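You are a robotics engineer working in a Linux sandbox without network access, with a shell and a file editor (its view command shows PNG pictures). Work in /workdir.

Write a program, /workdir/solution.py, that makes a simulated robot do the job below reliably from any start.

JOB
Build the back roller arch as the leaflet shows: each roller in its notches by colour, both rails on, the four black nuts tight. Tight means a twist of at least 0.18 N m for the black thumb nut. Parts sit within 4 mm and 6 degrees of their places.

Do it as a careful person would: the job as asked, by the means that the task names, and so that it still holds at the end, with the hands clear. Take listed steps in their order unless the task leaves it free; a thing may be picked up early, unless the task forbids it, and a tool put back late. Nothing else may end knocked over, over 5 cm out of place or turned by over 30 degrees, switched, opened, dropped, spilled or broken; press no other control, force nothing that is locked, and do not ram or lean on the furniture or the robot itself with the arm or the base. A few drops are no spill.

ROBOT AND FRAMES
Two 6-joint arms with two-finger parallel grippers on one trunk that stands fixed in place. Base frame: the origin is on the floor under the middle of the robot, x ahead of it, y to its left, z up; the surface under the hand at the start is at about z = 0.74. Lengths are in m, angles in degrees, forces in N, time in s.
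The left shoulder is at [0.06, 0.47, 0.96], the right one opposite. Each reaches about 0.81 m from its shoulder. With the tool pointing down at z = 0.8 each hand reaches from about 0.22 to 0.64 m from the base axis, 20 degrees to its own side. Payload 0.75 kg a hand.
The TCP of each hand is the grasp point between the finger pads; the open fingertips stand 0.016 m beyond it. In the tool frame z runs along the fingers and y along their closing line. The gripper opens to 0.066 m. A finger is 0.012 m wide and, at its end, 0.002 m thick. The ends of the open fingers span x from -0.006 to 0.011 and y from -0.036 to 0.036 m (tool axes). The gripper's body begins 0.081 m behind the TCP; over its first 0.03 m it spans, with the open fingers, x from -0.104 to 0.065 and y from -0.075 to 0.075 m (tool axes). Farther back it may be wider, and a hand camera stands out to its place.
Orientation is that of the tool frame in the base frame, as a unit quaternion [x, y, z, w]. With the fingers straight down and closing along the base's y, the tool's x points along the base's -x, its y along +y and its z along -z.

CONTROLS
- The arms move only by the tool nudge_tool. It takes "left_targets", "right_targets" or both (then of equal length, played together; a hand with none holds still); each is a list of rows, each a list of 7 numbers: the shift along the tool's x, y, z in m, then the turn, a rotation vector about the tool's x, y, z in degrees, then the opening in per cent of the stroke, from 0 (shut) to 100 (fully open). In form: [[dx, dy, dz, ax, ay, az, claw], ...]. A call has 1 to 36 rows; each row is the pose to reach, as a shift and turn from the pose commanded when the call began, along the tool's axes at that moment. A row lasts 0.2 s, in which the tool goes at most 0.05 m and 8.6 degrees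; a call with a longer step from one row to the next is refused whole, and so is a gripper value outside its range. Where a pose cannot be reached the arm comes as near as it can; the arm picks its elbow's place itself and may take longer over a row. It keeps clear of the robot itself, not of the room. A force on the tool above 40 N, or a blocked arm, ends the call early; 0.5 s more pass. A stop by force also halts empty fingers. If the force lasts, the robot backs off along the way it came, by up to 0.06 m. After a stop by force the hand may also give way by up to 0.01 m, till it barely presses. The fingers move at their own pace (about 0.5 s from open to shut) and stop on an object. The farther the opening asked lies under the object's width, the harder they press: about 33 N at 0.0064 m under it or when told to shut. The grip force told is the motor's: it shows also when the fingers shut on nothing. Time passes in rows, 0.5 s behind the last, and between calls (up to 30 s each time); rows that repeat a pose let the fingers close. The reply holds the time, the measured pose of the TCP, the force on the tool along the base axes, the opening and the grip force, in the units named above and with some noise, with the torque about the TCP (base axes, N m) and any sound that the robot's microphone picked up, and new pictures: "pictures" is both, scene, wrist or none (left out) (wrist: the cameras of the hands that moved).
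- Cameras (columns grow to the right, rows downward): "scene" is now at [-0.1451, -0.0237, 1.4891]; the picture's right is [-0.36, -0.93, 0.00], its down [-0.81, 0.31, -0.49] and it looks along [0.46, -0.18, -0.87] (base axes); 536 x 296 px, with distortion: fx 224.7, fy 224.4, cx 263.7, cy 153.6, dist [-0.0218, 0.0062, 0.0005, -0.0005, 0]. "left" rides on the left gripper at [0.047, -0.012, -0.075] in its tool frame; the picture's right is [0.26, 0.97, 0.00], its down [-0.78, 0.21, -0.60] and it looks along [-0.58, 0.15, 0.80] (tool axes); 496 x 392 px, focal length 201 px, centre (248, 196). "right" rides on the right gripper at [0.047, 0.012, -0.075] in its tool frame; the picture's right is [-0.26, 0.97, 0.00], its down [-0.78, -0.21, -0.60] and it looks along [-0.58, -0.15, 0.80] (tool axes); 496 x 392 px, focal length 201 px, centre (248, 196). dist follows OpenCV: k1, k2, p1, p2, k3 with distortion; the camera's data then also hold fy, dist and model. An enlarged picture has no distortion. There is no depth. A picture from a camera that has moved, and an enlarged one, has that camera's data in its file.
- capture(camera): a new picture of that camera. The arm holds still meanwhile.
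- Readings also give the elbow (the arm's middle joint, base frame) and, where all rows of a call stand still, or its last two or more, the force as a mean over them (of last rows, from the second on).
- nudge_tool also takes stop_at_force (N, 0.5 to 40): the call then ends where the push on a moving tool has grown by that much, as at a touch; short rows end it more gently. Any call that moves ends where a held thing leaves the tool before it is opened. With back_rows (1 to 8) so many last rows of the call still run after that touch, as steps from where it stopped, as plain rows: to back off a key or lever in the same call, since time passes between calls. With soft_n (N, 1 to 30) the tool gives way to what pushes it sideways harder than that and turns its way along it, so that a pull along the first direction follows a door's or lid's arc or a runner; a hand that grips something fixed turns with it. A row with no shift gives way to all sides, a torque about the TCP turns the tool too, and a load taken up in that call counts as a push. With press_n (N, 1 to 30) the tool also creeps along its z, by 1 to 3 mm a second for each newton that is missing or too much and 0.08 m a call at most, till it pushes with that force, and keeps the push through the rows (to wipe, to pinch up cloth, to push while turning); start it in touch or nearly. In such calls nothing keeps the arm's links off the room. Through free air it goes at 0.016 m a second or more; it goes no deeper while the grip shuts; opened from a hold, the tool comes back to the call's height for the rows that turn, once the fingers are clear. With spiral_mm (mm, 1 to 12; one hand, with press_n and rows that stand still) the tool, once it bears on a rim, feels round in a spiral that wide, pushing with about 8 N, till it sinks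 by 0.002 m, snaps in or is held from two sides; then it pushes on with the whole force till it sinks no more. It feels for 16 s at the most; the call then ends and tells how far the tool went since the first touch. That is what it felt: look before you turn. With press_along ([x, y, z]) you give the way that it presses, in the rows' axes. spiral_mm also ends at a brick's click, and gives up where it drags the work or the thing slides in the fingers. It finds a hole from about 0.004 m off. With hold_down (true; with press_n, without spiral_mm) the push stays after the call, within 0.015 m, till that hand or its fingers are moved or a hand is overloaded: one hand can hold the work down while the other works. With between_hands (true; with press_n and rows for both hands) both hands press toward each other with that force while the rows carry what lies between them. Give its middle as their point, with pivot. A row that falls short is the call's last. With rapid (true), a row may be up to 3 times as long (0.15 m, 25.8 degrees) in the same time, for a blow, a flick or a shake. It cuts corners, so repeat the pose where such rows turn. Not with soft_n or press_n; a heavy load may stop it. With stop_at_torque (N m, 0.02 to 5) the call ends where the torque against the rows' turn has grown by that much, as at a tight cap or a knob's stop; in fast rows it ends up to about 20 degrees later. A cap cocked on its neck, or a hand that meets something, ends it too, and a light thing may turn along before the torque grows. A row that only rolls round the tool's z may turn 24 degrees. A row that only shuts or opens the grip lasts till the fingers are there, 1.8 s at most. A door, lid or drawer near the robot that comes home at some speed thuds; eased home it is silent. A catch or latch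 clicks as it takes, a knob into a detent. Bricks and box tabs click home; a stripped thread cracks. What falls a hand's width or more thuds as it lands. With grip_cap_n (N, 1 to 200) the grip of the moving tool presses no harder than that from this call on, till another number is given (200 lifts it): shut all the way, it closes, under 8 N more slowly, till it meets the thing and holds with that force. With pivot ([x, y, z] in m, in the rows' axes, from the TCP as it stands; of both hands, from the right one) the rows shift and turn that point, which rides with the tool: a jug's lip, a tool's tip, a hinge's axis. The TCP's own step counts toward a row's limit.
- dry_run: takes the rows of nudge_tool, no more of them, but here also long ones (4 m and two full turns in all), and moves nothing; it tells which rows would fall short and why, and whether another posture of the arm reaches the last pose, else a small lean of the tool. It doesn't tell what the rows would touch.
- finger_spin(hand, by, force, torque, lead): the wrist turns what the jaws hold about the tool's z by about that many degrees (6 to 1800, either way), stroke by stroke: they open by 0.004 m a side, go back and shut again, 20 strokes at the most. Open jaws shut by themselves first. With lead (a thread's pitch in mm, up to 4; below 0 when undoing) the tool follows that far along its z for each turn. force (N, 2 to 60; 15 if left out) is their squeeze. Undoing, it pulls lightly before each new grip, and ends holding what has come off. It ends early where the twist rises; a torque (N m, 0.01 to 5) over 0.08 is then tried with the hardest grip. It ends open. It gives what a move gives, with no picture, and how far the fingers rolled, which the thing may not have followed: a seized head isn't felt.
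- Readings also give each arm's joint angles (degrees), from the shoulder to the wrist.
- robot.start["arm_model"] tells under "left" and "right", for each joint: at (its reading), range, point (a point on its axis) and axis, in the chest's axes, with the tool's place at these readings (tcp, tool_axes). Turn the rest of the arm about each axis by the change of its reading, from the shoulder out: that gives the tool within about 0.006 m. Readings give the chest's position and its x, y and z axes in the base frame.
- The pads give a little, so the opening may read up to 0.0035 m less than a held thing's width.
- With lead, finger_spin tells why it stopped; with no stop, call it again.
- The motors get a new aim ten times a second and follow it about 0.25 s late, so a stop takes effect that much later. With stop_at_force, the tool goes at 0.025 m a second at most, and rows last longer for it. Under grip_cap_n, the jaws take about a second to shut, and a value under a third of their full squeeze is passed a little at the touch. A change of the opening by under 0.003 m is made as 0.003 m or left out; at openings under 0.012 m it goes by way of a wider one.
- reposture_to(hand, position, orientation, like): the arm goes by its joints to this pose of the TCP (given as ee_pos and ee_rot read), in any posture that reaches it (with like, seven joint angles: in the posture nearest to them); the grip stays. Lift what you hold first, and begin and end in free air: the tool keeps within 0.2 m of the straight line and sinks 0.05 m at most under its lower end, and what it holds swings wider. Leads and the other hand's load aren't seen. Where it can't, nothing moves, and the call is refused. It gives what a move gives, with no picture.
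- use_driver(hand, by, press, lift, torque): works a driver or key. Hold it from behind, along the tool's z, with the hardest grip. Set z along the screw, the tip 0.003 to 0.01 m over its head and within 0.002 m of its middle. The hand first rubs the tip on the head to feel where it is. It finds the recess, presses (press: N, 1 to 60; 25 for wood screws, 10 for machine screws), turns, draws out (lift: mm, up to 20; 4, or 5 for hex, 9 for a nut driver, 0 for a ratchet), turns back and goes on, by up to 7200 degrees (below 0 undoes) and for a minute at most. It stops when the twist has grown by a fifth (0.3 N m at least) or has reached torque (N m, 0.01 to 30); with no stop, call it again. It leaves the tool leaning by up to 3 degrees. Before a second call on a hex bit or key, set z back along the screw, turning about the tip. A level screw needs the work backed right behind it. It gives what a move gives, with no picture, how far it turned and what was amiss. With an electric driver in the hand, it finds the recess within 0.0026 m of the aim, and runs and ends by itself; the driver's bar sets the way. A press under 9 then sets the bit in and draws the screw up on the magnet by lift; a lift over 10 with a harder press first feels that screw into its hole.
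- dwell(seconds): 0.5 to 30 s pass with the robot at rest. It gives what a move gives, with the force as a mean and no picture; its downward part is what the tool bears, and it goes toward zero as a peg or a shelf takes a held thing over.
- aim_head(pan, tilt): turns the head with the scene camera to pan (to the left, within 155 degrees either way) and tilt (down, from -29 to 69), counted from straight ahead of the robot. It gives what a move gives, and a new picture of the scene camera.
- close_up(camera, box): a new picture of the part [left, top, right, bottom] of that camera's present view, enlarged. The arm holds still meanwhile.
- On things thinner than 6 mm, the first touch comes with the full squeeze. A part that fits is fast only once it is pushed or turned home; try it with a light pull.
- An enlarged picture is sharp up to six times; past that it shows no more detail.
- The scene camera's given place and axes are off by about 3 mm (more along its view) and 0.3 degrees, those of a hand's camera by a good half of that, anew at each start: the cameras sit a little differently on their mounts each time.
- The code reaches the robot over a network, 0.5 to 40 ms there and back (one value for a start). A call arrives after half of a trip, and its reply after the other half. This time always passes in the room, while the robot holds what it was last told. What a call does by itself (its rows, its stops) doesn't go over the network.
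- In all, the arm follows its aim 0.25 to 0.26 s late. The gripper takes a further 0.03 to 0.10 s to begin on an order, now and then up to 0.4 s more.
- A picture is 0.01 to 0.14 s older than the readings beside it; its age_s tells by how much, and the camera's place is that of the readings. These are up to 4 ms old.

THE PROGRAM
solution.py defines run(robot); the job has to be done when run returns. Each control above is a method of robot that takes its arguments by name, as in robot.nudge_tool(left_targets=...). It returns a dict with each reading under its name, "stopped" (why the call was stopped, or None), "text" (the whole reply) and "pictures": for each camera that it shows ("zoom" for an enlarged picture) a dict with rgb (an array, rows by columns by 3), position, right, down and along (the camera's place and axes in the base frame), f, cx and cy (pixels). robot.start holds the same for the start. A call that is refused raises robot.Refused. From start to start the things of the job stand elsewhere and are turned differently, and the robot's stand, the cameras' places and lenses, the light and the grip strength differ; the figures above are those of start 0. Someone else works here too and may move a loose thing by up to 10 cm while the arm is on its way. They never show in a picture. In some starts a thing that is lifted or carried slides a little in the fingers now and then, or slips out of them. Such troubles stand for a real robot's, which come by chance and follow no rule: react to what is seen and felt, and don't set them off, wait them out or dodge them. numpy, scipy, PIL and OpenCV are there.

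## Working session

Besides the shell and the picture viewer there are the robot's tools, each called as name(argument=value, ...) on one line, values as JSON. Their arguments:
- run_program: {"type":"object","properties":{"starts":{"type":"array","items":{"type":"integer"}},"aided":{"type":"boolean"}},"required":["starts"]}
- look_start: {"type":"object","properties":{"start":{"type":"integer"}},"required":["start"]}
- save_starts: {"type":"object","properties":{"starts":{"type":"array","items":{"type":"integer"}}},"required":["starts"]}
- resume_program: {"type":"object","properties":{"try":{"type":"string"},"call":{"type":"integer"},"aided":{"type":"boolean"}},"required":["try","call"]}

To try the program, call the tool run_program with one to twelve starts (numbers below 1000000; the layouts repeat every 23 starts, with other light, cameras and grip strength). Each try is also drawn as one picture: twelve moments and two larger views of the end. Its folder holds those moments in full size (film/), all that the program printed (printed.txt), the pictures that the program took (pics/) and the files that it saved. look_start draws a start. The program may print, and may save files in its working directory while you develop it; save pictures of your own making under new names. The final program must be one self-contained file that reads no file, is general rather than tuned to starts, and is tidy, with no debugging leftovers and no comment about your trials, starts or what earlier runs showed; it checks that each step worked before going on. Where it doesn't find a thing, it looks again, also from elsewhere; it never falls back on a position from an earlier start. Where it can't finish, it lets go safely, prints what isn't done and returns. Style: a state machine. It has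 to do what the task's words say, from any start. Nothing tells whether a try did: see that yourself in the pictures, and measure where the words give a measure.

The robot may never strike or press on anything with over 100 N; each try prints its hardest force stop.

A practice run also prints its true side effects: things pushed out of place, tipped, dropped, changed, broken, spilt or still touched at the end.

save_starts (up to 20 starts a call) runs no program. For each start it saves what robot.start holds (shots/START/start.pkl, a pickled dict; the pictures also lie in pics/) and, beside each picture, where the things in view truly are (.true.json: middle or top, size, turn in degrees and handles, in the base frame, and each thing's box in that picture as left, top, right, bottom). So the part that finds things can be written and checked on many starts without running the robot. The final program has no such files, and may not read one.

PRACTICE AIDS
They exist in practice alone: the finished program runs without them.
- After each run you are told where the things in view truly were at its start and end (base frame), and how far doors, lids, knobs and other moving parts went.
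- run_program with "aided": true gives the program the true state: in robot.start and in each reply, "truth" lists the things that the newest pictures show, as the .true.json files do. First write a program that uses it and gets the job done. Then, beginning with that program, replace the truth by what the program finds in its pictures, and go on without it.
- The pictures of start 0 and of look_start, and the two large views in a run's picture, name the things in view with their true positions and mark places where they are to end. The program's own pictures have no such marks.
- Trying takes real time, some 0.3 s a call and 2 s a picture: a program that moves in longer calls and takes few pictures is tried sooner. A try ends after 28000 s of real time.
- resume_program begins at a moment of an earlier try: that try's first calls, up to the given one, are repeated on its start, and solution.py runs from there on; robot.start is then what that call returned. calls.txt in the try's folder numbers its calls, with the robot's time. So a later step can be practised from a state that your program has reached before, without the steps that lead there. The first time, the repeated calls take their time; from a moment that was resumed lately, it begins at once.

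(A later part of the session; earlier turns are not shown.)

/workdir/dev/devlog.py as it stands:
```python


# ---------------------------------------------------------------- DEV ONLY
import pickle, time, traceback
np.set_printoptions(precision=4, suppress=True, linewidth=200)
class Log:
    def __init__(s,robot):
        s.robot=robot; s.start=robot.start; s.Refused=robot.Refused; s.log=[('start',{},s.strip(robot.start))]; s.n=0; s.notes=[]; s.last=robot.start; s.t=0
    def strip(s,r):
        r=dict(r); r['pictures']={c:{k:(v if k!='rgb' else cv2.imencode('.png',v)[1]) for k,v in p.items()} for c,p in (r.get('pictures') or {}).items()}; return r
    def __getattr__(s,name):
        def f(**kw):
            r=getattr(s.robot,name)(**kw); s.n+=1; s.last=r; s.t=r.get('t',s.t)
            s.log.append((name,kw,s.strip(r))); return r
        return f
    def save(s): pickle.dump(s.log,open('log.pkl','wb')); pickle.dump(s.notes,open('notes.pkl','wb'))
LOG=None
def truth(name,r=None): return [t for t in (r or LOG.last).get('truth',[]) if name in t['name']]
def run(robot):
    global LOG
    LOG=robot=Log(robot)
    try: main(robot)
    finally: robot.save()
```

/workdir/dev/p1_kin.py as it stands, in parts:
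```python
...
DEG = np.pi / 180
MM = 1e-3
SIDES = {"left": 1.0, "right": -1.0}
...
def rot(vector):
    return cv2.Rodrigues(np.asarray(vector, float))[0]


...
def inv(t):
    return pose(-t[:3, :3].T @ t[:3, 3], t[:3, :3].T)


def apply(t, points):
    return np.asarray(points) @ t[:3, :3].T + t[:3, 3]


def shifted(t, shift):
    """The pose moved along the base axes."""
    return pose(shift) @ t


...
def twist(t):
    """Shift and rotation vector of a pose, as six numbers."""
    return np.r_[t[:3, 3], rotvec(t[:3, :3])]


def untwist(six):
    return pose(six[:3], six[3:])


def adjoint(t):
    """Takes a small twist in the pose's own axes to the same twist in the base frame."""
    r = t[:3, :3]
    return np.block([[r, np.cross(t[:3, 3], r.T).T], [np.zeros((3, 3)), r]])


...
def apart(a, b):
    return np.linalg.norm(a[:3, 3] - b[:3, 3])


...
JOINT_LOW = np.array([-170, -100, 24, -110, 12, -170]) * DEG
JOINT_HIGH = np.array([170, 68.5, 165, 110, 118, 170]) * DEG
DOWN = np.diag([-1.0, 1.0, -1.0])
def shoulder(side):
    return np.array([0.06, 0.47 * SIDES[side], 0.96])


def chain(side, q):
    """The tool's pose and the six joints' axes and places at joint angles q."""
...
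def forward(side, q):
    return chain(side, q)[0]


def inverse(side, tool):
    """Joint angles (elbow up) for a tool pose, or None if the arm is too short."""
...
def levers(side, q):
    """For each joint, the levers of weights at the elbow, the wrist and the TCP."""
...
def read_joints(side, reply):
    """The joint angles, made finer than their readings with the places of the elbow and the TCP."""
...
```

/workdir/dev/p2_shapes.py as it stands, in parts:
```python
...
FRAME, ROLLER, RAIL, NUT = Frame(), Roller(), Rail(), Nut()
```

```bash
cd /workdir/dev && cat > p3_belief.py <<'E'
# ---------------------------------------------------------------- what is known of the poses

def spread(shift, turn):
    """Standard deviations of a pose, from mm and degrees (one value each, or one for each axis)."""
    return np.r_[np.broadcast_to(shift, 3) * MM, np.broadcast_to(turn, 3) * DEG]


class Belief:
    """One Kalman filter over the errors of the arms and cameras and the poses of the parts."""

    def __init__(self):
        self.cov = np.zeros((0, 0))
        self.members = []

    def add(self, member, sigma):
        first = len(self.cov)
        self.cov = np.pad(self.cov, (0, len(sigma)))
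        self.cov[first:, first:] = np.diag(np.square(sigma))
        self.members.append(member)
        return slice(first, len(self.cov))

    def fade(self, slot, kept, sigma):
        """Keeps a share of what is known of a slot and adds fresh doubt."""
        self.cov[slot] *= kept
        self.cov[:, slot] *= kept
        self.cov[slot, slot] += np.diag(np.square(sigma))

    def relative(self, a, b):
        """The pose of b as seen from a, and how it hangs on the state."""
        (pose_a, slopes_a), (pose_b, slopes_b) = a.state(), b.state()
        return inv(pose_a) @ pose_b, adjoint(inv(pose_b)) @ (slopes_b - slopes_a)

    def expect(self, a, b):
        mean, slopes = self.relative(a, b)
        return mean, slopes @ self.cov @ slopes.T

    def learn(self, a, b, mean, cov):
        """Takes in a better estimate of the pose of b as seen from a."""
        _, slopes = self.relative(a, b)
        before = slopes @ self.cov @ slopes.T
        gain = np.linalg.solve(before, slopes @ self.cov).T
        self.cov -= gain @ (before - cov) @ gain.T
        self.cov = (self.cov + self.cov.T) / 2
        for _ in range(3):
            step = gain @ twist(inv(self.relative(a, b)[0]) @ mean)
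            for member in self.members:
                member.correct(step[member.slot])


class Body:
    """A pose in doubt that rides on a parent (None for the room)."""

    def __init__(self, belief, sigma, local=np.eye(4), parent=None):
        self.belief, self.local, self.parent = belief, local, parent
        self.slot = belief.add(self, sigma)

    @property
    def pose(self):
        return self.parent.pose @ self.local if self.parent else self.local

    def state(self):
        base, slopes = self.parent.state() if self.parent else (np.eye(4), np.zeros((6, len(self.belief.cov))))
        slopes[:, self.slot] = adjoint(base @ self.local)
        return base @ self.local, slopes

    def correct(self, step):
        self.local = self.local @ untwist(step)

    def put(self, place, sigma, parent=None):
        """Forgets what was known and takes this pose in the base frame instead."""
        self.parent, self.local = parent, inv(parent.pose) @ place if parent else place
        self.belief.fade(self.slot, 0, sigma)

    def loosen(self, sigma):
        self.belief.fade(self.slot, 1, sigma)


def camera_pose(picture):
    axes = Rotation.from_matrix(np.c_[picture["right"], picture["down"], picture["along"]])
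    return pose(picture["position"], axes.as_matrix())


E
cat > p5_arm.py <<'E'
# ---------------------------------------------------------------- arms

OPEN = 0.066
PLAY = 0.05 * DEG


def friction(side, q):
    """How far each aim must lead its joint to bear the weight, and how much more to move it either way."""
    lever = levers(side, q)
    load = lever[1] @ (2.17, 0.07, 0.83)
    sag = -np.array([0, load + 0.245, 0.4, 1.6 * lever[3, 2], 1.2 * lever[4, 2], 0])
    return sag * DEG, np.array([0.17, 0.23 + 0.68 * load, 0.38, 0.13, 0.17, 0.15]) * DEG


class Arm:
    """One arm. Its pose is the true one, as far as the cameras have shown how it differs from the readings."""

    def __init__(self, robot, belief, side):
        self.robot, self.belief, self.side = robot, belief, side
        self.base = Body(belief, spread(1.5, 0.1), pose(shoulder(side)))
        self.errors = np.zeros(15)  # six joint offsets, six shares of play, three flexes under weight
        self.slot = belief.add(self, np.r_[np.array([0.8, 0.8, 1, 3, 2, 3]) * DEG, [PLAY] * 6, [0.7 * DEG] * 3])
        self.q = read_joints(side, robot.start)
        self.read(robot.start)
        mount = inv(forward(side, self.q)) @ camera_pose(robot.start["pictures"][side])
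        self.camera = Body(belief, spread(2, 0.25), mount, self)
        self.aim = forward(side, self.q)
        self.claw = OPEN
        self.bias, self.extra_band = np.zeros(6), np.zeros(6)

    # where it is

    def read(self, reply):
        q = read_joints(self.side, reply)
        kept = np.exp(-np.abs(q - self.q).sum() / (25 * DEG))
        self.errors[6:12] *= kept
        self.belief.fade(slice(self.slot.start + 6, self.slot.start + 12), kept, [PLAY * np.sqrt(1 - kept ** 2)] * 6)
        self.q, self.gap = q, reply[self.side + "_finger_gap"]

    def error_slopes(self, q):
        return np.hstack([np.eye(6), np.eye(6), np.diag(levers(self.side, q)[:, 2])[:, [1, 2, 4]]])

    def misplacement(self):
        return shifted(self.base.pose, 0 * shoulder(self.side)) @ pose(-shoulder(self.side))

    def pose_at(self, q):
        return self.misplacement() @ forward(self.side, q + self.error_slopes(q) @ self.errors)

    @property
    def pose(self):
        return self.pose_at(self.q)

    def state(self):
        by_error = self.error_slopes(self.q)
        _, axes, places = chain(self.side, self.q + by_error @ self.errors)
        slopes = self.base.state()[1]
        slopes[:, self.slot] = np.vstack([np.cross(places, axes).T, axes.T]) @ by_error
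        return self.pose, slopes

    def correct(self, step):
        self.errors += step

    def joints_for(self, tool):
        """The readings at which the tool truly has this pose, or None if it can't be reached."""
        q = inverse(self.side, inv(self.misplacement()) @ tool)
        if q is None:
            return None
        q = q - self.error_slopes(q) @ self.errors
        return q if (q > JOINT_LOW).all() and (q < JOINT_HIGH).all() else None

    # how it is driven

    def aim_for(self, q, way=0, push=(0, 0, 0)):
        """The aim that brings the joints to q, moving them the given ways, and presses with the given force."""
        sag, band = friction(self.side, q)
        tool, axes, places = chain(self.side, q)
        lead = np.cross(axes, tool[:3, 3] - places) @ push / STIFFNESS
        return forward(self.side, q + sag + self.bias + (band + self.extra_band) * way + lead)

    def aims_along(self, path, hold=2, relax=True):
        """Aims that take the joints along a path, let them come to rest and then ease off."""
        steps = np.diff([self.q] + list(path), axis=0)
        self.ways = np.clip(steps / (0.04 * DEG), -1, 1)
        aims = [self.aim_for(q, way) for q, way in zip(path, self.ways)]
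        return aims + aims[-1:] * hold + [self.aim_for(path[-1])] * relax

    def rows(self, aims):
        back = inv(self.aim)
        self.aim = aims[-1]
        return [[*(twist(back @ aim) / [1, 1, 1, DEG, DEG, DEG]).tolist(), 100 * self.claw / OPEN] for aim in aims]

    def send(self, aims, **options):
        reply = None
        for first in range(0, len(aims), 36):
            rows = {self.side + "_targets": self.rows(aims[first:first + 36])}
            reply = self.robot.nudge_tool(pictures="none", **rows, **options)
            self.read(reply)
        return reply

    def follow(self, path, free=True):
        """Goes along a path of joint readings; in free air it also learns the friction from the miss."""
        start = self.q
        reply = self.send(self.aims_along(path))
        if free:
            moved = (self.q - start) * self.ways[-1] > 0.05 * DEG
            miss = np.clip(path[-1] - self.q, -0.6 * DEG, 0.6 * DEG) * (moved | (np.abs(self.ways[-1]) == 1))
            self.bias += 0.3 * miss
            self.extra_band += 0.08 * miss * self.ways[-1]
        return reply

    def joint_path(self, goal, step):
        """A straight way in the joints, eased at its ends, in which the tool goes about one step a row."""
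        turn = np.abs(goal - self.q)
        length = max(apart(forward(self.side, goal), forward(self.side, self.q)), 0.55 * turn[:3].max(), 0.3 * turn.sum())
        return [self.q + (goal - self.q) * share for share in eased(length / step)]

    def settle(self, target, within, tries=12):
        """Corrects till the tool is within so many m of the target sideways (twice that in height)."""
        for _ in range(tries):
            miss = target[:3, 3] - self.pose[:3, 3]
            if np.linalg.norm(miss * (1, 1, 0.5)) < within and np.linalg.norm(twist(inv(self.pose) @ target)[3:]) < 12 * within:
                return True
            goal = self.joints_for(target)
            self.follow([np.where(np.abs(goal - self.q) > within * np.array([1, 1.5, 1, 2, 2, 4]), goal, self.q)])
        return False


STIFFNESS = np.array([1.0, 1.0, 1.0, 0.4, 0.4, 0.3]) / DEG


def eased(steps):
    """Shares of a way, with shorter steps at both ends."""
    count = int(np.ceil(steps)) + (2 if steps > 2 else 0) or 1
    sizes = np.minimum(np.minimum(np.arange(1, count + 1), np.arange(count, 0, -1)), 3)
    return np.cumsum(sizes) / sizes.sum()


def tool_pose(position, heading, lean=(0, 0, 0)):
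    """A tool pose with the fingers down and the camera looking toward the heading, then turned by lean."""
    return pose(position, rot(lean) @ rot((0, 0, heading)) @ DOWN)


E
cat > e6.py <<'E'
def main(robot):
    B=Belief(); arms={s:Arm(robot,B,s) for s in SIDES}
    fr=truth('frame',robot.start)[0]['centre']
    for s,a in arms.items():
        a.follow(a.joint_path(a.joints_for(tool_pose((.25,.40*SIDES[s],1.03),0)),.035))
    r=robot.aim_head(pan=float(np.arctan2(fr[1],.66)/DEG),tilt=47.); p=r['pictures']['scene']
    C=camera_pose(p)
    def zoom(P,z):
        c=apply(inv(C),P);u=c[:2]/c[2]*p['f']+[p['cx'],p['cy']];w=np.array([268,148])/z
        u=np.clip(u,w,np.array([536,296])-w)
        return robot.close_up(camera='scene',box=[float(x) for x in np.r_[u-w,u+w]])
    zoom((.51,fr[1]-.03,.75),2.2)
    zoom((.50,fr[1]+.15,.75),3.5);zoom((.50,fr[1]-.19,.75),3.5)
    zoom((fr[0]+.26,fr[1],.87),5)
    rng=np.random.default_rng(0)
    for s,a in arms.items():
        k=SIDES[s]
        for dy,yaw,lean,gap in ((.12,-10,25,.066),(.22,-65,10,.03)):
            h=yaw*k*DEG
            T=tool_pose((fr[0]-.07,fr[1]+k*dy,.91),h,np.array([np.sin(h),-np.cos(h),0])*lean*DEG)
            while a.joints_for(T) is None: T=shifted(T,(-.01,.01*k,0))
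            a.claw=gap
            a.follow(a.joint_path(a.joints_for(T),.035))
            robot.capture(camera=s)
        for j in range(4):
            T2=shifted(T,np.r_[-rng.random()*.03,k*rng.random()*.03,rng.random()*.02]);a.follow(a.joint_path(a.joints_for(T2),.01));n=LOG.n
            e0=(a.pose[:3,3]-T2[:3,3])*1000
            ok=a.settle(T2,.0004);print(s,e0.round(1),LOG.n-n,ok,end=' | ')
        print((a.bias/DEG).round(2),(a.extra_band/DEG).round(2))
        a.follow(a.joint_path(a.joints_for(tool_pose((.25,.40*SIDES[s],1.03),0)),.035))
E
cat p1_kin.py p2_shapes.py p3_belief.py p5_arm.py devlog.py e6.py > ../solution.py; python3 -c "
import sys;sys.path.insert(0,'..');import solution as s;print(len(s.FRAME.solids),sum(map(len,s.FRAME.solids)),sum(map(len,s.ROLLER.solids)),sum(map(len,s.RAIL.solids)),len(s.FRAME.fixed))"
```

```text
38 268 148 84 728
```

run_program(starts=[2,7,9,14,17,19,20,21], aided=true)

```text
start 2: the program ran to its end; ended at 163 s after 87 calls; force stops 0; side effects: none; picture: runs/010_start2/film.png
truly, at the start (base frame, m): roller frame middle [0.609, -0.108, 0.771], turned -95.0 degrees; beige roller middle [0.411, -0.101, 0.768], turned -86.0 degrees; teal roller middle [0.422, -0.269, 0.768], turned -86.0 degrees; black roller middle [0.404, 0.011, 0.768], turned -86.0 degrees; black roller middle [0.418, -0.213, 0.768], turned -86.0 degrees; teal roller middle [0.407, -0.045, 0.768], turned -86.0 degrees; beige roller middle [0.415, -0.157, 0.768], turned -86.0 degrees; curved keeper rail middle [0.555, 0.1, 0.765], turned 0.0 degrees; curved keeper rail middle [0.535, -0.328, 0.765], turned 0.0 degrees; black thumb nut middle [0.401, 0.152, 0.747], turned 58.0 degrees; black thumb nut middle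 [0.683, 0.145, 0.747], turned 172.0 degrees; black thumb nut middle [0.432, -0.376, 0.747], turned 68.0 degrees; black thumb nut middle [0.49, -0.427, 0.747], turned -152.0 degrees; ribbed roller rest middle [0.413, -0.129, 0.745], turned -86.0 degrees; blue plug middle [0.385, -0.518, 0.747], turned -90.0 degrees; yellow plug middle [0.42, -0.518, 0.747], turned -90.0 degrees
truly, at the end (base frame, m): roller frame middle [0.609, -0.108, 0.771], turned -95.0 degrees; beige roller middle [0.411, -0.101, 0.768], turned -86.0 degrees; teal roller middle [0.422, -0.269, 0.768], turned -86.0 degrees; black roller middle [0.404, 0.011, 0.768], turned -86.0 degrees; black roller middle [0.418, -0.213, 0.768], turned -86.0 degrees; teal roller middle [0.407, -0.045, 0.768], turned -86.0 degrees; beige roller middle [0.415, -0.157, 0.768], turned -86.0 degrees; curved keeper rail middle [0.555, 0.1, 0.765], turned 0.0 degrees; curved keeper rail middle [0.535, -0.328, 0.765], turned 0.0 degrees; black thumb nut middle [0.401, 0.152, 0.747], turned 58.0 degrees; black thumb nut middle [0.683, 0.145, 0.747], turned 172.0 degrees; black thumb nut middle [0.432, -0.376, 0.747], turned 68.0 degrees; black thumb nut middle [0.49, -0.427, 0.747], turned -152.0 degrees; blue plug middle [0.385, -0.518, 0.747], turned -90.0 degrees; yellow plug middle [0.42, -0.518, 0.747], turned -90.0 degrees; green plug middle [0.455, -0.518, 0.747], turned -90.0 degrees
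left [ 1.6 -0.7  5.6] 9 True | left [-1.1 -1.4 -0. ] 8 True | left [ 0.3 -0.1 -1.4] 10 True | left [ 0.3 -0.2  1. ] 12 False | [ 0.05  0.88  0.05 -0.4   0.09  0.2 ] [-0.05 -0.06 -0.16 -0.04 -0.15  0.04]
right [0.3 0.3 3.3] 9 True | right [-0.6 -0.9 -0.5] 6 True | right [-1.   0.9  0.2] 5 True | right [ 0.1  0.1 -0.4] 0 True | [-0.02  0.57  0.34 -0.26 -0.04  0.16] [-0.05  0.01 -0.16  0.03 -0.09 -0.01]

start 7: the program ran to its end; ended at 145 s after 74 calls; force stops 0; side effects: none; picture: runs/010_start7/film.png
truly, at the start (base frame, m): roller frame middle [0.58, -0.073, 0.771], turned -97.0 degrees; beige roller middle [0.391, -0.037, 0.768], turned -91.0 degrees; teal roller middle [0.388, -0.205, 0.768], turned -91.0 degrees; black roller middle [0.394, 0.075, 0.768], turned -91.0 degrees; black roller middle [0.389, -0.149, 0.768], turned -91.0 degrees; teal roller middle [0.393, 0.019, 0.768], turned -91.0 degrees; beige roller middle [0.39, -0.093, 0.768], turned -91.0 degrees; curved keeper rail middle [0.523, 0.147, 0.765], turned 1.0 degrees; curved keeper rail middle [0.494, -0.301, 0.765], turned 2.0 degrees; black thumb nut middle [0.443, 0.206, 0.747], turned -162.0 degrees; black thumb nut middle [0.662, 0.205, 0.747], turned -149.0 degrees; black thumb nut middle [0.473, -0.362, 0.747], turned 100.0 degrees; black thumb nut middle [0.743, -0.295, 0.747], turned -178.0 degrees; ribbed roller rest middle [0.391, -0.065, 0.745], turned -91.0 degrees; blue plug middle [0.335, -0.468, 0.747], turned -90.0 degrees; yellow plug middle [0.37, -0.468, 0.747], turned -90.0 degrees
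truly, at the end (base frame, m): roller frame middle [0.58, -0.073, 0.771], turned -97.0 degrees; beige roller middle [0.391, -0.037, 0.768], turned -91.0 degrees; teal roller middle [0.388, -0.205, 0.768], turned -91.0 degrees; black roller middle [0.394, 0.075, 0.768], turned -91.0 degrees; black roller middle [0.389, -0.149, 0.768], turned -91.0 degrees; teal roller middle [0.393, 0.019, 0.768], turned -91.0 degrees; beige roller middle [0.39, -0.093, 0.768], turned -91.0 degrees; curved keeper rail middle [0.523, 0.147, 0.765], turned 1.0 degrees; curved keeper rail middle [0.494, -0.301, 0.765], turned 2.0 degrees; black thumb nut middle [0.443, 0.206, 0.747], turned -162.0 degrees; black thumb nut middle [0.662, 0.205, 0.747], turned -149.0 degrees; black thumb nut middle [0.473, -0.362, 0.747], turned 100.0 degrees; black thumb nut middle [0.743, -0.295, 0.747], turned -178.0 degrees; blue plug middle [0.335, -0.468, 0.747], turned -90.0 degrees; yellow plug middle [0.37, -0.468, 0.747], turned -90.0 degrees; green plug middle [0.405, -0.468, 0.747], turned -90.0 degrees
left [-0.5  0.3  4.2] 12 False | left [ 0.3 -1.6  2.1] 3 True | left [-0.2  0.  -1.5] 5 True | left [ 0.2 -0.7 -1.8] 12 False | [ 0.05  0.62  0.63 -0.33 -0.37  0.11] [-0.05 -0.04 -0.07  0.05 -0.02  0.04]
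right [1.5 2.9 3.3] 3 True | right [-0.6  0.5  1.9] 8 True | right [1.2 0.3 0.3] 3 True | right [-0.1 -0.9 -0.8] 2 True | [ 0.07  0.41  0.46 -0.53 -0.29  0.22] [-0.04  0.03  0.06  0.04  0.02 -0.03]

start 9: the program ran to its end; ended at 159 s after 83 calls; force stops 0; side effects: none; picture: runs/010_start9/film.png
truly, at the start (base frame, m): roller frame middle [0.617, -0.132, 0.771], turned -90.0 degrees; beige roller middle [0.434, -0.074, 0.768], turned -87.0 degrees; teal roller middle [0.443, -0.242, 0.768], turned -87.0 degrees; black roller middle [0.428, 0.037, 0.768], turned -87.0 degrees; black roller middle [0.44, -0.186, 0.768], turned -87.0 degrees; teal roller middle [0.431, -0.018, 0.768], turned -87.0 degrees; beige roller middle [0.437, -0.13, 0.768], turned -87.0 degrees; curved keeper rail middle [0.561, 0.112, 0.765], turned 1.0 degrees; curved keeper rail middle [0.549, -0.341, 0.765], turned 1.0 degrees; black thumb nut middle [0.488, 0.16, 0.747], turned -107.0 degrees; black thumb nut middle [0.562, 0.164, 0.747], turned 110.0 degrees; black thumb nut middle [0.481, -0.395, 0.747], turned 151.0 degrees; black thumb nut middle [0.651, -0.398, 0.747], turned 140.0 degrees; ribbed roller rest middle [0.436, -0.102, 0.745], turned -87.0 degrees; blue plug middle [0.385, -0.518, 0.747], turned -90.0 degrees; yellow plug middle [0.42, -0.518, 0.747], turned -90.0 degrees
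truly, at the end (base frame, m): roller frame middle [0.617, -0.132, 0.771], turned -90.0 degrees; beige roller middle [0.434, -0.074, 0.768], turned -87.0 degrees; teal roller middle [0.443, -0.242, 0.768], turned -87.0 degrees; black roller middle [0.428, 0.037, 0.768], turned -87.0 degrees; black roller middle [0.44, -0.186, 0.768], turned -87.0 degrees; teal roller middle [0.431, -0.018, 0.768], turned -87.0 degrees; beige roller middle [0.437, -0.13, 0.768], turned -87.0 degrees; curved keeper rail middle [0.561, 0.112, 0.765], turned 1.0 degrees; curved keeper rail middle [0.549, -0.341, 0.765], turned 1.0 degrees; black thumb nut middle [0.488, 0.16, 0.747], turned -107.0 degrees; black thumb nut middle [0.562, 0.164, 0.747], turned 110.0 degrees; black thumb nut middle [0.481, -0.395, 0.747], turned 151.0 degrees; black thumb nut middle [0.651, -0.398, 0.747], turned 140.0 degrees; blue plug middle [0.385, -0.518, 0.747], turned -90.0 degrees; yellow plug middle [0.42, -0.518, 0.747], turned -90.0 degrees; green plug middle [0.455, -0.518, 0.747], turned -90.0 degrees
left [ 2.  -1.1  6.5] 12 False | left [ 0.2 -0.3  1.3] 12 False | left [ 0.3  0.  -0.1] 0 True | left [-0.3  0.2 -0.9] 3 True | [ 0.06  0.71  0.46 -0.27 -0.14 -0.02] [-0.01 -0.07  0.01  0.01 -0.06 -0.  ]
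right [ 0.7 -0.   3.9] 11 True | right [ 0.2 -1.5 -1.2] 3 True | right [2.2 1.5 0.9] 12 False | right [ 0.9 -0.1  0.9] 2 True | [ 0.1   0.36  0.72 -0.39 -0.37  0.09] [-0.02  0.    0.01  0.02  0.    0.05]

start 14: the program ran to its end; ended at 179 s after 100 calls; force stops 0; side effects: none; picture: runs/010_start14/film.png
truly, at the start (base frame, m): roller frame middle [0.589, -0.019, 0.771], turned 98.0 degrees; beige roller middle [0.388, 0.015, 0.768], turned -95.0 degrees; teal roller middle [0.373, -0.153, 0.768], turned -95.0 degrees; black roller middle [0.398, 0.126, 0.768], turned -95.0 degrees; black roller middle [0.378, -0.097, 0.768], turned -95.0 degrees; teal roller middle [0.393, 0.07, 0.768], turned -95.0 degrees; beige roller middle [0.383, -0.041, 0.768], turned -95.0 degrees; curved keeper rail middle [0.488, 0.196, 0.765], turned 0.0 degrees; curved keeper rail middle [0.505, -0.24, 0.765], turned 0.0 degrees; black thumb nut middle [0.351, 0.241, 0.747], turned 62.0 degrees; black thumb nut middle [0.711, 0.199, 0.747], turned -49.0 degrees; black thumb nut middle [0.515, -0.289, 0.747], turned -179.0 degrees; black thumb nut middle [0.563, -0.306, 0.747], turned -115.0 degrees; ribbed roller rest middle [0.385, -0.013, 0.745], turned -95.0 degrees; blue plug middle [0.335, -0.418, 0.747], turned -90.0 degrees; yellow plug middle [0.37, -0.418, 0.747], turned -90.0 degrees
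truly, at the end (base frame, m): roller frame middle [0.589, -0.019, 0.771], turned 98.0 degrees; beige roller middle [0.388, 0.015, 0.768], turned -95.0 degrees; teal roller middle [0.373, -0.153, 0.768], turned -95.0 degrees; black roller middle [0.398, 0.126, 0.768], turned -95.0 degrees; black roller middle [0.378, -0.097, 0.768], turned -95.0 degrees; teal roller middle [0.393, 0.07, 0.768], turned -95.0 degrees; beige roller middle [0.383, -0.041, 0.768], turned -95.0 degrees; curved keeper rail middle [0.488, 0.196, 0.765], turned 0.0 degrees; curved keeper rail middle [0.505, -0.24, 0.765], turned 0.0 degrees; black thumb nut middle [0.351, 0.241, 0.747], turned 62.0 degrees; black thumb nut middle [0.711, 0.199, 0.747], turned -49.0 degrees; black thumb nut middle [0.515, -0.289, 0.747], turned -179.0 degrees; black thumb nut middle [0.563, -0.306, 0.747], turned -115.0 degrees; blue plug middle [0.335, -0.418, 0.747], turned -90.0 degrees; yellow plug middle [0.37, -0.418, 0.747], turned -90.0 degrees; green plug middle [0.405, -0.418, 0.747], turned -90.0 degrees
left [ 0.5 -1.4  3.2] 12 False | left [ 2.  -1.   1.8] 12 False | left [-1.3  1.6 -0.4] 12 False | left [ 1.   0.3 -1.2] 6 True | [ 0.14  0.71  0.32 -0.6  -0.19  0.31] [-0.   -0.02 -0.05  0.03 -0.15  0.06]
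right [0.7 0.1 3.8] 3 True | right [-0.9  1.   1.3] 8 True | right [ 0.5 -1.5  1.1] 9 True | right [-0.2  0.9 -0.3] 12 False | [ 0.07  0.59  0.34 -0.45 -0.17  0.09] [ 0.    0.04 -0.01  0.   -0.04 -0.01]

start 17: the program ran to its end; ended at 171 s after 92 calls; force stops 0; side effects: none; picture: runs/010_start17/film.png
truly, at the start (base frame, m): roller frame middle [0.609, 0.081, 0.771], turned -86.0 degrees; beige roller middle [0.438, 0.124, 0.768], turned -93.0 degrees; teal roller middle [0.43, -0.043, 0.768], turned -93.0 degrees; black roller middle [0.443, 0.236, 0.768], turned -93.0 degrees; black roller middle [0.432, 0.013, 0.768], turned -93.0 degrees; teal roller middle [0.44, 0.18, 0.768], turned -93.0 degrees; beige roller middle [0.435, 0.069, 0.768], turned -93.0 degrees; curved keeper rail middle [0.556, 0.319, 0.765], turned -1.0 degrees; curved keeper rail middle [0.607, -0.148, 0.765], turned -4.0 degrees; black thumb nut middle [0.606, 0.37, 0.747], turned 24.0 degrees; black thumb nut middle [0.679, 0.362, 0.747], turned -88.0 degrees; black thumb nut middle [0.447, -0.206, 0.747], turned 62.0 degrees; black thumb nut middle [0.725, -0.235, 0.747], turned -85.0 degrees; ribbed roller rest middle [0.436, 0.097, 0.745], turned -93.0 degrees; blue plug middle [0.385, -0.318, 0.747], turned -90.0 degrees; yellow plug middle [0.42, -0.318, 0.747], turned -90.0 degrees
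truly, at the end (base frame, m): roller frame middle [0.609, 0.081, 0.771], turned -86.0 degrees; beige roller middle [0.438, 0.124, 0.768], turned -93.0 degrees; teal roller middle [0.43, -0.043, 0.768], turned -93.0 degrees; black roller middle [0.443, 0.236, 0.768], turned -93.0 degrees; black roller middle [0.432, 0.013, 0.768], turned -93.0 degrees; teal roller middle [0.44, 0.18, 0.768], turned -93.0 degrees; beige roller middle [0.435, 0.069, 0.768], turned -93.0 degrees; curved keeper rail middle [0.556, 0.319, 0.765], turned -1.0 degrees; curved keeper rail middle [0.607, -0.148, 0.765], turned -4.0 degrees; black thumb nut middle [0.606, 0.37, 0.747], turned 24.0 degrees; black thumb nut middle [0.679, 0.362, 0.747], turned -88.0 degrees; black thumb nut middle [0.447, -0.206, 0.747], turned 62.0 degrees; black thumb nut middle [0.725, -0.235, 0.747], turned -85.0 degrees; blue plug middle [0.385, -0.318, 0.747], turned -90.0 degrees; yellow plug middle [0.42, -0.318, 0.747], turned -90.0 degrees; green plug middle [0.455, -0.318, 0.747], turned -90.0 degrees
left [ 0.9 -2.   4.2] 12 False | left [-0.7 -0.6  0.8] 10 True | left [1.2 0.7 0.1] 11 True | left [ 0.6 -0.9  0.4] 2 True | [ 0.05  0.58  0.27 -0.6  -0.16  0.25] [-0.05  0.04  0.04 -0.01 -0.   -0.07]
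right [1.  0.5 8.5] 4 True | right [0.3 2.8 2.5] 2 True | right [0.1 0.1 3. ] 12 False | right [ 0.1 -0.4 -2.5] 12 False | [ 0.08  0.85  0.19 -0.42  0.18  0.14] [-0.03 -0.08 -0.08  0.02 -0.01  0.01]

start 19: the program ran to its end; ended at 149 s after 76 calls; force stops 0; side effects: none; picture: runs/010_start19/film.png
truly, at the start (base frame, m): roller frame middle [0.568, -0.026, 0.771], turned -90.0 degrees; beige roller middle [0.419, 0.028, 0.768], turned -92.0 degrees; teal roller middle [0.412, -0.14, 0.768], turned -92.0 degrees; black roller middle [0.423, 0.14, 0.768], turned -92.0 degrees; black roller middle [0.414, -0.084, 0.768], turned -92.0 degrees; teal roller middle [0.421, 0.084, 0.768], turned -92.0 degrees; beige roller middle [0.416, -0.028, 0.768], turned -92.0 degrees; curved keeper rail middle [0.582, 0.209, 0.765], turned 2.0 degrees; curved keeper rail middle [0.555, -0.24, 0.765], turned 0.0 degrees; black thumb nut middle [0.496, 0.261, 0.747], turned 157.0 degrees; black thumb nut middle [0.673, 0.133, 0.747], turned 119.0 degrees; black thumb nut middle [0.421, -0.303, 0.747], turned -104.0 degrees; black thumb nut middle [0.692, -0.323, 0.747], turned -143.0 degrees; ribbed roller rest middle [0.417, 0.0, 0.745], turned -92.0 degrees
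truly, at the end (base frame, m): roller frame middle [0.568, -0.026, 0.771], turned -90.0 degrees; beige roller middle [0.419, 0.028, 0.768], turned -92.0 degrees; teal roller middle [0.412, -0.14, 0.768], turned -92.0 degrees; black roller middle [0.423, 0.14, 0.768], turned -92.0 degrees; black roller middle [0.414, -0.084, 0.768], turned -92.0 degrees; teal roller middle [0.421, 0.084, 0.768], turned -92.0 degrees; beige roller middle [0.416, -0.028, 0.768], turned -92.0 degrees; curved keeper rail middle [0.582, 0.209, 0.765], turned 2.0 degrees; curved keeper rail middle [0.555, -0.24, 0.765], turned 0.0 degrees; black thumb nut middle [0.496, 0.261, 0.747], turned 157.0 degrees; black thumb nut middle [0.421, -0.303, 0.747], turned -104.0 degrees; black thumb nut middle [0.692, -0.323, 0.747], turned -143.0 degrees; blue plug middle [0.385, -0.418, 0.747], turned -90.0 degrees; yellow plug middle [0.42, -0.418, 0.747], turned -90.0 degrees; green plug middle [0.455, -0.418, 0.747], turned -90.0 degrees; orange plug middle [0.49, -0.418, 0.747], turned -90.0 degrees
left [-0.3 -0.7  4.4] 11 True | left [ 1.2 -1.6  3.3] 4 True | left [-0.4  1.  -0. ] 4 True | left [ 0.1 -1.7 -0. ] 4 True | [ 0.07  0.54  0.36 -0.58 -0.13  0.36] [-0.01 -0.04 -0.08  0.13 -0.    0.06]
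right [0.6 0.9 2.7] 7 True | right [-0.   1.   1.7] 9 True | right [0.9 0.2 1.1] 5 True | right [-0.7 -0.4 -0.6] 6 True | [ 0.17  0.54  0.19 -0.71 -0.17  0.36] [-0.02  0.03 -0.08  0.02 -0.1  -0.08]

start 20: the program ran to its end; ended at 172 s after 94 calls; force stops 0; side effects: none; picture: runs/010_start20/film.png
truly, at the start (base frame, m): roller frame middle [0.635, 0.076, 0.771], turned -107.0 degrees; beige roller middle [0.414, 0.108, 0.768], turned -91.0 degrees; teal roller middle [0.41, -0.06, 0.768], turned -91.0 degrees; black roller middle [0.416, 0.22, 0.768], turned -91.0 degrees; black roller middle [0.411, -0.004, 0.768], turned -91.0 degrees; teal roller middle [0.415, 0.164, 0.768], turned -91.0 degrees; beige roller middle [0.412, 0.052, 0.768], turned -91.0 degrees; curved keeper rail middle [0.555, 0.308, 0.765], turned 2.0 degrees; curved keeper rail middle [0.534, -0.165, 0.765], turned 2.0 degrees; black thumb nut middle [0.452, 0.377, 0.747], turned 7.0 degrees; black thumb nut middle [0.755, 0.354, 0.747], turned 169.0 degrees; black thumb nut middle [0.419, -0.227, 0.747], turned 116.0 degrees; black thumb nut middle [0.697, -0.223, 0.747], turned -166.0 degrees; ribbed roller rest middle [0.413, 0.08, 0.745], turned -91.0 degrees; blue plug middle [0.385, -0.318, 0.747], turned -90.0 degrees; yellow plug middle [0.42, -0.318, 0.747], turned -90.0 degrees
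truly, at the end (base frame, m): roller frame middle [0.635, 0.076, 0.771], turned -107.0 degrees; beige roller middle [0.414, 0.108, 0.768], turned -91.0 degrees; teal roller middle [0.41, -0.06, 0.768], turned -91.0 degrees; black roller middle [0.416, 0.22, 0.768], turned -91.0 degrees; black roller middle [0.411, -0.004, 0.768], turned -91.0 degrees; teal roller middle [0.415, 0.164, 0.768], turned -91.0 degrees; beige roller middle [0.412, 0.052, 0.768], turned -91.0 degrees; curved keeper rail middle [0.555, 0.308, 0.765], turned 2.0 degrees; curved keeper rail middle [0.534, -0.165, 0.765], turned 2.0 degrees; black thumb nut middle [0.452, 0.377, 0.747], turned 7.0 degrees; black thumb nut middle [0.755, 0.354, 0.747], turned 169.0 degrees; black thumb nut middle [0.419, -0.227, 0.747], turned 116.0 degrees; black thumb nut middle [0.697, -0.223, 0.747], turned -166.0 degrees; blue plug middle [0.385, -0.318, 0.747], turned -90.0 degrees; yellow plug middle [0.42, -0.318, 0.747], turned -90.0 degrees; green plug middle [0.455, -0.318, 0.747], turned -90.0 degrees
left [-1.1 -1.2  3.8] 7 True | left [-0.4  0.3  1.4] 12 False | left [1.1 0.3 0.6] 10 True | left [-0.  -0.1  0.5] 0 True | [ 0.06  0.43  0.55 -0.59 -0.19  0.13] [-0.04 -0.02 -0.12  0.07 -0.04  0.01]
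right [2.6 1.3 5.6] 12 False | right [ 0.5  1.1 -0.4] 4 True | right [ 1.3 -0.9  1.7] 12 False | right [0.6 0.5 2.5] 9 True | [ 0.08  0.74  0.63 -0.45 -0.28  0.17] [-0.01 -0.06 -0.2  -0.02 -0.09 -0.09]

start 21: the program ran to its end; ended at 162 s after 89 calls; force stops 0; side effects: none; picture: runs/010_start21/film.png
truly, at the start (base frame, m): roller frame middle [0.543, -0.124, 0.771], turned 86.0 degrees; beige roller middle [0.366, -0.074, 0.768], turned -86.0 degrees; teal roller middle [0.379, -0.242, 0.768], turned -86.0 degrees; black roller middle [0.358, 0.037, 0.768], turned -86.0 degrees; black roller middle [0.375, -0.186, 0.768], turned -86.0 degrees; teal roller middle [0.362, -0.019, 0.768], turned -86.0 degrees; beige roller middle [0.371, -0.13, 0.768], turned -86.0 degrees; curved keeper rail middle [0.455, 0.1, 0.765], turned 0.0 degrees; curved keeper rail middle [0.433, -0.336, 0.765], turned 1.0 degrees; black thumb nut middle [0.316, 0.151, 0.747], turned -8.0 degrees; black thumb nut middle [0.622, 0.148, 0.747], turned 29.0 degrees; black thumb nut middle [0.402, -0.379, 0.747], turned 83.0 degrees; black thumb nut middle [0.507, -0.441, 0.747], turned -118.0 degrees; red plug middle [0.425, -0.518, 0.747], turned -90.0 degrees; orange plug middle [0.39, -0.518, 0.747], turned -90.0 degrees; ribbed roller rest middle [0.368, -0.102, 0.745], turned -86.0 degrees
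truly, at the end (base frame, m): roller frame middle [0.543, -0.124, 0.771], turned 86.0 degrees; beige roller middle [0.366, -0.074, 0.768], turned -86.0 degrees; teal roller middle [0.379, -0.242, 0.768], turned -86.0 degrees; black roller middle [0.358, 0.037, 0.768], turned -86.0 degrees; black roller middle [0.375, -0.186, 0.768], turned -86.0 degrees; teal roller middle [0.362, -0.019, 0.768], turned -86.0 degrees; beige roller middle [0.371, -0.13, 0.768], turned -86.0 degrees; curved keeper rail middle [0.455, 0.1, 0.765], turned 0.0 degrees; curved keeper rail middle [0.433, -0.336, 0.765], turned 1.0 degrees; black thumb nut middle [0.316, 0.151, 0.747], turned -8.0 degrees; black thumb nut middle [0.622, 0.148, 0.747], turned 29.0 degrees; black thumb nut middle [0.402, -0.379, 0.747], turned 83.0 degrees; black thumb nut middle [0.507, -0.441, 0.747], turned -118.0 degrees; blue plug middle [0.285, -0.518, 0.747], turned -90.0 degrees; yellow plug middle [0.32, -0.518, 0.747], turned -90.0 degrees; green plug middle [0.355, -0.518, 0.747], turned -90.0 degrees
left [0.7 0.  4.3] 12 False | left [-0.6  0.9 -3.5] 12 False | left [-0.6  1.5 -3.2] 12 False | left [-0.7 -0.3 -0.1] 3 True | [-0.05  0.78  0.3  -0.46 -0.06 -0.04] [-0.   -0.09 -0.04 -0.04 -0.05 -0.01]
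right [1.4 0.8 1.3] 9 True | right [-0.2 -0.2  0.3] 0 True | right [ 0.7 -0.8  1.2] 6 True | right [-1.2  1.3  0.2] 9 True | [ 0.02  0.62  0.38 -0.2  -0.2   0.16] [-0.02  0.02 -0.04 -0.05  0.06 -0.05]
```

```bash
cd /workdir/dev && cat > an7.py <<'E'
exec(open('p1_kin.py').read())
import pickle,glob
np.set_printoptions(precision=2,suppress=True,linewidth=220,formatter={'float':lambda x:'%5.2f'%x})
def calls(run):
    L=pickle.load(open(run+'/log.pkl','rb'));out={}
    for s in SIDES:
        q=read_joints(s,L[0][2]);aim=forward(s,q);o=[]
        for n,kw,r in L[1:]:
            if s+'_ee_pos' not in r: continue
            q1=read_joints(s,r)
            if n=='nudge_tool' and s+'_targets' in kw:
                A=[aim@untwist(np.array(w[:6])*[1,1,1,DEG,DEG,DEG]) for w in kw[s+'_targets']];a0=aim;aim=A[-1]
                o.append((q,inverse(s,a0),np.array([inverse(s,a) for a in A]),q1))
            q=q1
        out[s]=o
    return out
if __name__=='__main__':
  D=calls('/workdir/runs/010_start14')
  for s in ('left',):
    for q,a0,A,q1 in D[s][:36]:
        print(len(A),'push-q0',(A[-2]-q)/DEG,'moved',(q1-q)/DEG if len(A)<6 else '','push-q1',(A[-2]-q1)/DEG,'rest-q1',(A[-1]-q1)/DEG)
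E
python3 an7.py
```

```text
32 push-q0 [-32.21 -48.32 55.60 -0.07 -8.88 -31.94] moved  push-q1 [ 0.22  0.21 -0.03 -0.59  0.21  0.13] rest-q1 [ 0.39  0.42 -0.41 -0.59  0.38  0.28]
36 push-q0 [23.72 66.54 -56.35 -17.19 -30.48 20.53] moved  push-q1 [ 0.18  0.15 -0.15 -0.50 -0.52  0.15] rest-q1 [ 0.18  0.15 -0.15 -0.50 -0.52  0.15]Traceback (most recent call last):
  File "/workdir/dev/an7.py", line 21, in <module>
    print(len(A),'push-q0',(A[-2]-q)/DEG,'moved',(q1-q)/DEG if len(A)<6 else '','push-q1',(A[-2]-q1)/DEG,'rest-q1',(A[-1]-q1)/DEG)
                            ~^^^^
IndexError: index -2 is out of bounds for axis 0 with size 1
```

```bash
cd /workdir/dev && sed -i 's/^        print(len(A)/        if len(A)>1: print(len(A)/' an7.py && python3 an7.py | tail -32; cat > an8.py <<'E'
from an7 import *
R=[]
for run in sorted(glob.glob('/workdir/runs/010_*')):
    for s,o in calls(run).items():
        for q,a0,A,q1 in o:
            if len(A)>5 and np.abs(A[-2]-A[-3]).max()<1e-6 and np.abs(A[-2]-A[-1]).max()>1e-4: R.append((s,q1,A[-2],np.sign(np.round((A[-2]-A[-1])/DEG,1)),run))
print(len(R))
for j in range(6):
    X=[];y=[]
    for s,q,a,d,run in R:
        if d[j]==0: continue
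        T,ax,pl=chain(s,q);lv=levers(s,q)[j];com=np.cross(T[:3,:3].T,[0,0,-1.])@ax[j]
        X.append([lv[0],lv[1],com[0]*.1,com[1]*.1*SIDES[s],com[2]*.1,1,d[j],d[j]*abs(lv[1])]);y.append((a-q)[j]/DEG)
    X=np.array(X);y=np.array(y);x=np.linalg.solve(X.T@X+1e-3*np.eye(8),X.T@y);print(j,len(y),x,np.std(y-X@x).round(3))
E
python3 an8.py
```

```text
13 push-q0 [ 0.02 -5.33  7.66 -0.34 -3.26 -0.27] moved  push-q1 [ 0.03 -1.23  0.35 -0.50 -0.18  0.14] rest-q1 [ 0.03 -0.45 -0.01 -0.48 -0.01  0.18]
4 push-q0 [ 0.02  0.39  0.38 -0.61  0.19  0.37] moved [-0.03  0.28 -0.02 -0.07  0.29 -0.00] push-q1 [ 0.05  0.11  0.40 -0.54 -0.10  0.37] rest-q1 [ 0.05 -0.65  0.03 -0.41 -0.26  0.22]
4 push-q0 [ 0.19 -0.64  0.44 -0.65 -0.46  0.41] moved [-0.01 -0.02  0.04 -0.12 -0.19 -0.03] push-q1 [ 0.20 -0.62  0.40 -0.53 -0.27  0.44] rest-q1 [ 0.07 -0.62  0.03 -0.37 -0.13  0.28]
4 push-q0 [ 0.22 -0.64  0.43 -0.58 -0.13  0.49] moved [ 0.01 -0.00 -0.02 -0.16 -0.01  0.12] push-q1 [ 0.21 -0.64  0.45 -0.42 -0.13  0.36] rest-q1 [ 0.06 -0.64  0.07 -0.26 -0.13  0.19]
4 push-q0 [ 0.21 -0.64  0.49 -0.26 -0.13  0.19] moved [-0.01 -0.01  0.15  0.40  0.09 -0.07] push-q1 [ 0.22 -0.63  0.34 -0.66 -0.23  0.25] rest-q1 [ 0.08 -0.63 -0.05 -0.66 -0.23  0.25]
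4 push-q0 [ 0.24 -0.64 -0.45 -0.82 -0.36  0.19] moved [ 0.01 -0.06 -0.11 -0.15 -0.08  0.09] push-q1 [ 0.22 -0.58 -0.34 -0.66 -0.27  0.09] rest-q1 [ 0.07 -0.58  0.04 -0.50 -0.13  0.09]
4 push-q0 [ 0.22  0.20  0.44 -0.75 -0.13  0.19] moved [ 0.02  0.00  0.10 -0.18  0.10  0.09] push-q1 [ 0.20  0.20  0.34 -0.57 -0.23  0.09] rest-q1 [ 0.06 -0.56 -0.04 -0.39 -0.23  0.09]
4 push-q0 [ 0.05  0.23 -0.43 -0.60 -0.37 -0.09] moved [-0.00 -0.01  0.02 -0.03 -0.37 -0.23] push-q1 [ 0.05  0.24 -0.46 -0.57  0.00  0.13] rest-q1 [ 0.05 -0.52 -0.08 -0.38  0.15  0.30]
4 push-q0 [ 0.05  0.28 -0.48 -0.36  0.35  0.50] moved [-0.00  0.08 -0.28  0.08  0.49  0.34] push-q1 [ 0.05  0.20 -0.20 -0.44 -0.13  0.16] rest-q1 [ 0.05 -0.57  0.18 -0.44 -0.26 -0.00]
4 push-q0 [ 0.16 -0.59  0.61 -0.66 -0.42 -0.21] moved [ 0.02 -0.07  0.15 -0.07 -0.03 -0.04] push-q1 [ 0.15 -0.51  0.46 -0.59 -0.39 -0.17] rest-q1 [ 0.05 -0.51  0.09 -0.40 -0.28 -0.03]
4 push-q0 [ 0.05  0.28  0.48 -0.37 -0.46 -0.24] moved [ 0.01  0.01  0.39  0.17 -0.53 -0.38] push-q1 [ 0.04  0.27  0.10 -0.55  0.08  0.14] rest-q1 [ 0.04 -0.50 -0.27 -0.55  0.20  0.30]
4 push-q0 [ 0.05  0.30 -0.72 -0.78  0.39  0.51] moved [-0.00 -0.02 -0.00 -0.04  0.23  0.01] push-q1 [ 0.05  0.32 -0.72 -0.74  0.17  0.50] rest-q1 [ 0.05 -0.46 -0.37 -0.55  0.08  0.36]
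4 push-q0 [ 0.05  0.36 -0.84 -0.81  0.22  0.58] moved [-0.01  0.01 -0.09 -0.21  0.28  0.28] push-q1 [ 0.06  0.34 -0.75 -0.60 -0.07  0.29] rest-q1 [ 0.06 -0.45 -0.38 -0.39 -0.17  0.14]
14 push-q0 [-2.80  1.23 -5.83 -0.15  4.22 -2.34] moved  push-q1 [-0.08  0.00  0.09 -0.45 -0.23  0.05] rest-q1 [ 0.08 -0.74  0.49 -0.50 -0.32  0.20]
4 push-q0 [ 0.20 -1.60  1.01 -0.72 -0.47  0.20] moved [-0.04 -0.28  0.76 -0.13 -0.43 -0.02] push-q1 [ 0.23 -1.32  0.25 -0.59 -0.04  0.22] rest-q1 [ 0.12 -0.53 -0.09 -0.39  0.03  0.22]
4 push-q0 [ 0.27  0.27 -0.45 -0.17  0.14  0.20] moved [ 0.02 -0.01 -0.02  0.24 -0.02  0.03] push-q1 [ 0.25  0.28 -0.43 -0.42  0.15  0.16] rest-q1 [ 0.10 -0.50 -0.09 -0.62  0.10  0.16]
4 push-q0 [ 0.27  0.31 -0.41 -0.86  0.22  0.20] moved [ 0.14  0.01 -0.17 -0.23  0.23  0.09] push-q1 [ 0.13  0.30 -0.24 -0.63 -0.00  0.11] rest-q1 [-0.03 -0.49  0.07 -0.44 -0.07  0.11]
4 push-q0 [-0.20  0.32  0.44 -0.47 -0.04 -0.05] moved [-0.09 -0.02  0.12  0.21  0.06 -0.22] push-q1 [-0.12  0.34  0.32 -0.68 -0.11  0.16] rest-q1 [ 0.03 -0.45 -0.01 -0.68 -0.11  0.31]
4 push-q0 [ 0.04  0.37 -0.02 -0.83 -0.22  0.49] moved [-0.01 -0.02  0.00 -0.08 -0.13  0.51] push-q1 [ 0.05  0.39 -0.02 -0.74 -0.09 -0.02] rest-q1 [ 0.05 -0.41 -0.02 -0.56 -0.02 -0.16]
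4 push-q0 [ 0.04  0.42 -0.02 -0.78 -0.04 -0.39] moved [-0.01  0.02  0.22 -0.20 -0.24 -0.28] push-q1 [ 0.04  0.40 -0.24 -0.58  0.20 -0.11] rest-q1 [ 0.04 -0.41 -0.24 -0.39  0.20  0.00]
4 push-q0 [ 0.04  0.43 -0.56 -0.18  0.29 -0.15] moved [ 0.08  0.01 -0.14  0.04  0.50  0.10] push-q1 [-0.04  0.41 -0.43 -0.22 -0.22 -0.25] rest-q1 [-0.04 -0.40 -0.10 -0.40 -0.28 -0.13]
4 push-q0 [-0.18  0.44 -0.46 -0.19 -0.40 -0.34] moved [-0.09  0.10 -0.40  0.19  0.03 -0.30] push-q1 [-0.09  0.34 -0.05 -0.38 -0.42 -0.04] rest-q1 [ 0.06 -0.48  0.29 -0.57 -0.38  0.10]
4 push-q0 [ 0.04 -1.31  0.70 -0.78 -0.53  0.04] moved [-0.04 -0.01  0.27 -0.10 -0.45 -0.01] push-q1 [ 0.08 -1.29  0.43 -0.68 -0.08  0.05] rest-q1 [ 0.08 -0.48  0.12 -0.50 -0.01  0.05]
4 push-q0 [ 0.25 -0.45  0.45 -0.49  0.09  0.27] moved [ 0.11  0.04  0.08 -0.09  0.42  0.08] push-q1 [ 0.14 -0.49  0.37 -0.40 -0.33  0.18] rest-q1 [-0.01 -0.49  0.06 -0.40 -0.38  0.05]
4 push-q0 [-0.17 -1.34  0.07 -0.24 -0.48  0.04] moved [-0.09 -0.10  0.18  0.16 -0.63 -0.03] push-q1 [-0.07 -1.23 -0.12 -0.40  0.15  0.07] rest-q1 [ 0.07 -0.42 -0.12 -0.58  0.18  0.07]
4 push-q0 [ 0.23  0.34 -0.45 -0.77  0.30  0.04] moved [ 0.14  0.03 -0.06 -0.06  0.23 -0.09] push-q1 [ 0.09  0.31 -0.39 -0.71  0.07  0.14] rest-q1 [-0.05 -0.43 -0.08 -0.54  0.07  0.14]
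13 push-q0 [ 1.24 -3.77  5.97 -0.58 -3.20  1.14] moved  push-q1 [ 0.23 -0.91 -0.18 -0.50  0.08  0.33] rest-q1 [ 0.09 -0.13 -0.51 -0.49  0.10  0.20]
4 push-q0 [ 0.26  0.72 -0.96 -0.52  0.14  0.39] moved [ 0.12  0.41 -0.51 -0.19  0.26  0.20] push-q1 [ 0.14  0.32 -0.44 -0.33 -0.11  0.19] rest-q1 [-0.00 -0.45 -0.16 -0.33 -0.12  0.04]
4 push-q0 [-0.15 -1.24 -0.14 -0.13 -0.15  0.08] moved [-0.18  0.02 -0.03  0.16 -0.07 -0.18] push-q1 [ 0.03 -1.26 -0.11 -0.28 -0.07  0.26] rest-q1 [ 0.17 -0.50 -0.11 -0.46 -0.08  0.26]
4 push-q0 [ 0.33 -1.31 -0.14 -0.26 -0.05  0.35] moved [ 0.03 -0.38  0.01  0.16  0.08  0.00] push-q1 [ 0.30 -0.93 -0.15 -0.42 -0.13  0.35] rest-q1 [ 0.18 -0.17 -0.15 -0.60 -0.13  0.21]
4 push-q0 [ 0.35  0.65 -0.14 -0.80 -0.17  0.40] moved [ 0.17  0.08  0.05 -0.09 -0.03  0.28] push-q1 [ 0.18  0.57 -0.20 -0.71 -0.14  0.12] rest-q1 [ 0.04 -0.18 -0.20 -0.54 -0.15 -0.03]
4 push-q0 [-0.10  0.63 -0.48 -0.54 -0.18 -0.21] moved [ 0.01  0.26 -0.06 -0.12  0.02 -0.07] push-q1 [-0.11  0.37 -0.43 -0.41 -0.20 -0.14] rest-q1 [ 0.02 -0.39 -0.14 -0.41 -0.19  0.00]
118
0 109 [ 0.00  0.00  0.00  0.00  0.00  0.13  0.06  0.00] 0.237
1 118 [-4.11  0.16 -3.72  0.81  0.28 -0.13  0.63  0.13] 0.208
2 117 [ 0.00 16.93 13.03 -1.61 16.16 -4.02  3.63 -11.53] 0.255
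3 53 [ 0.00  0.00  2.51  1.16  7.85 -0.55  0.12  0.00] 0.21
4 113 [ 0.00  0.00 -9.33  0.79 -15.87 -0.65  0.14  0.00] 0.212
5 101 [ 0.00  0.00 -9.69 -8.93  0.00  0.36  0.16  0.00] 0.231
```

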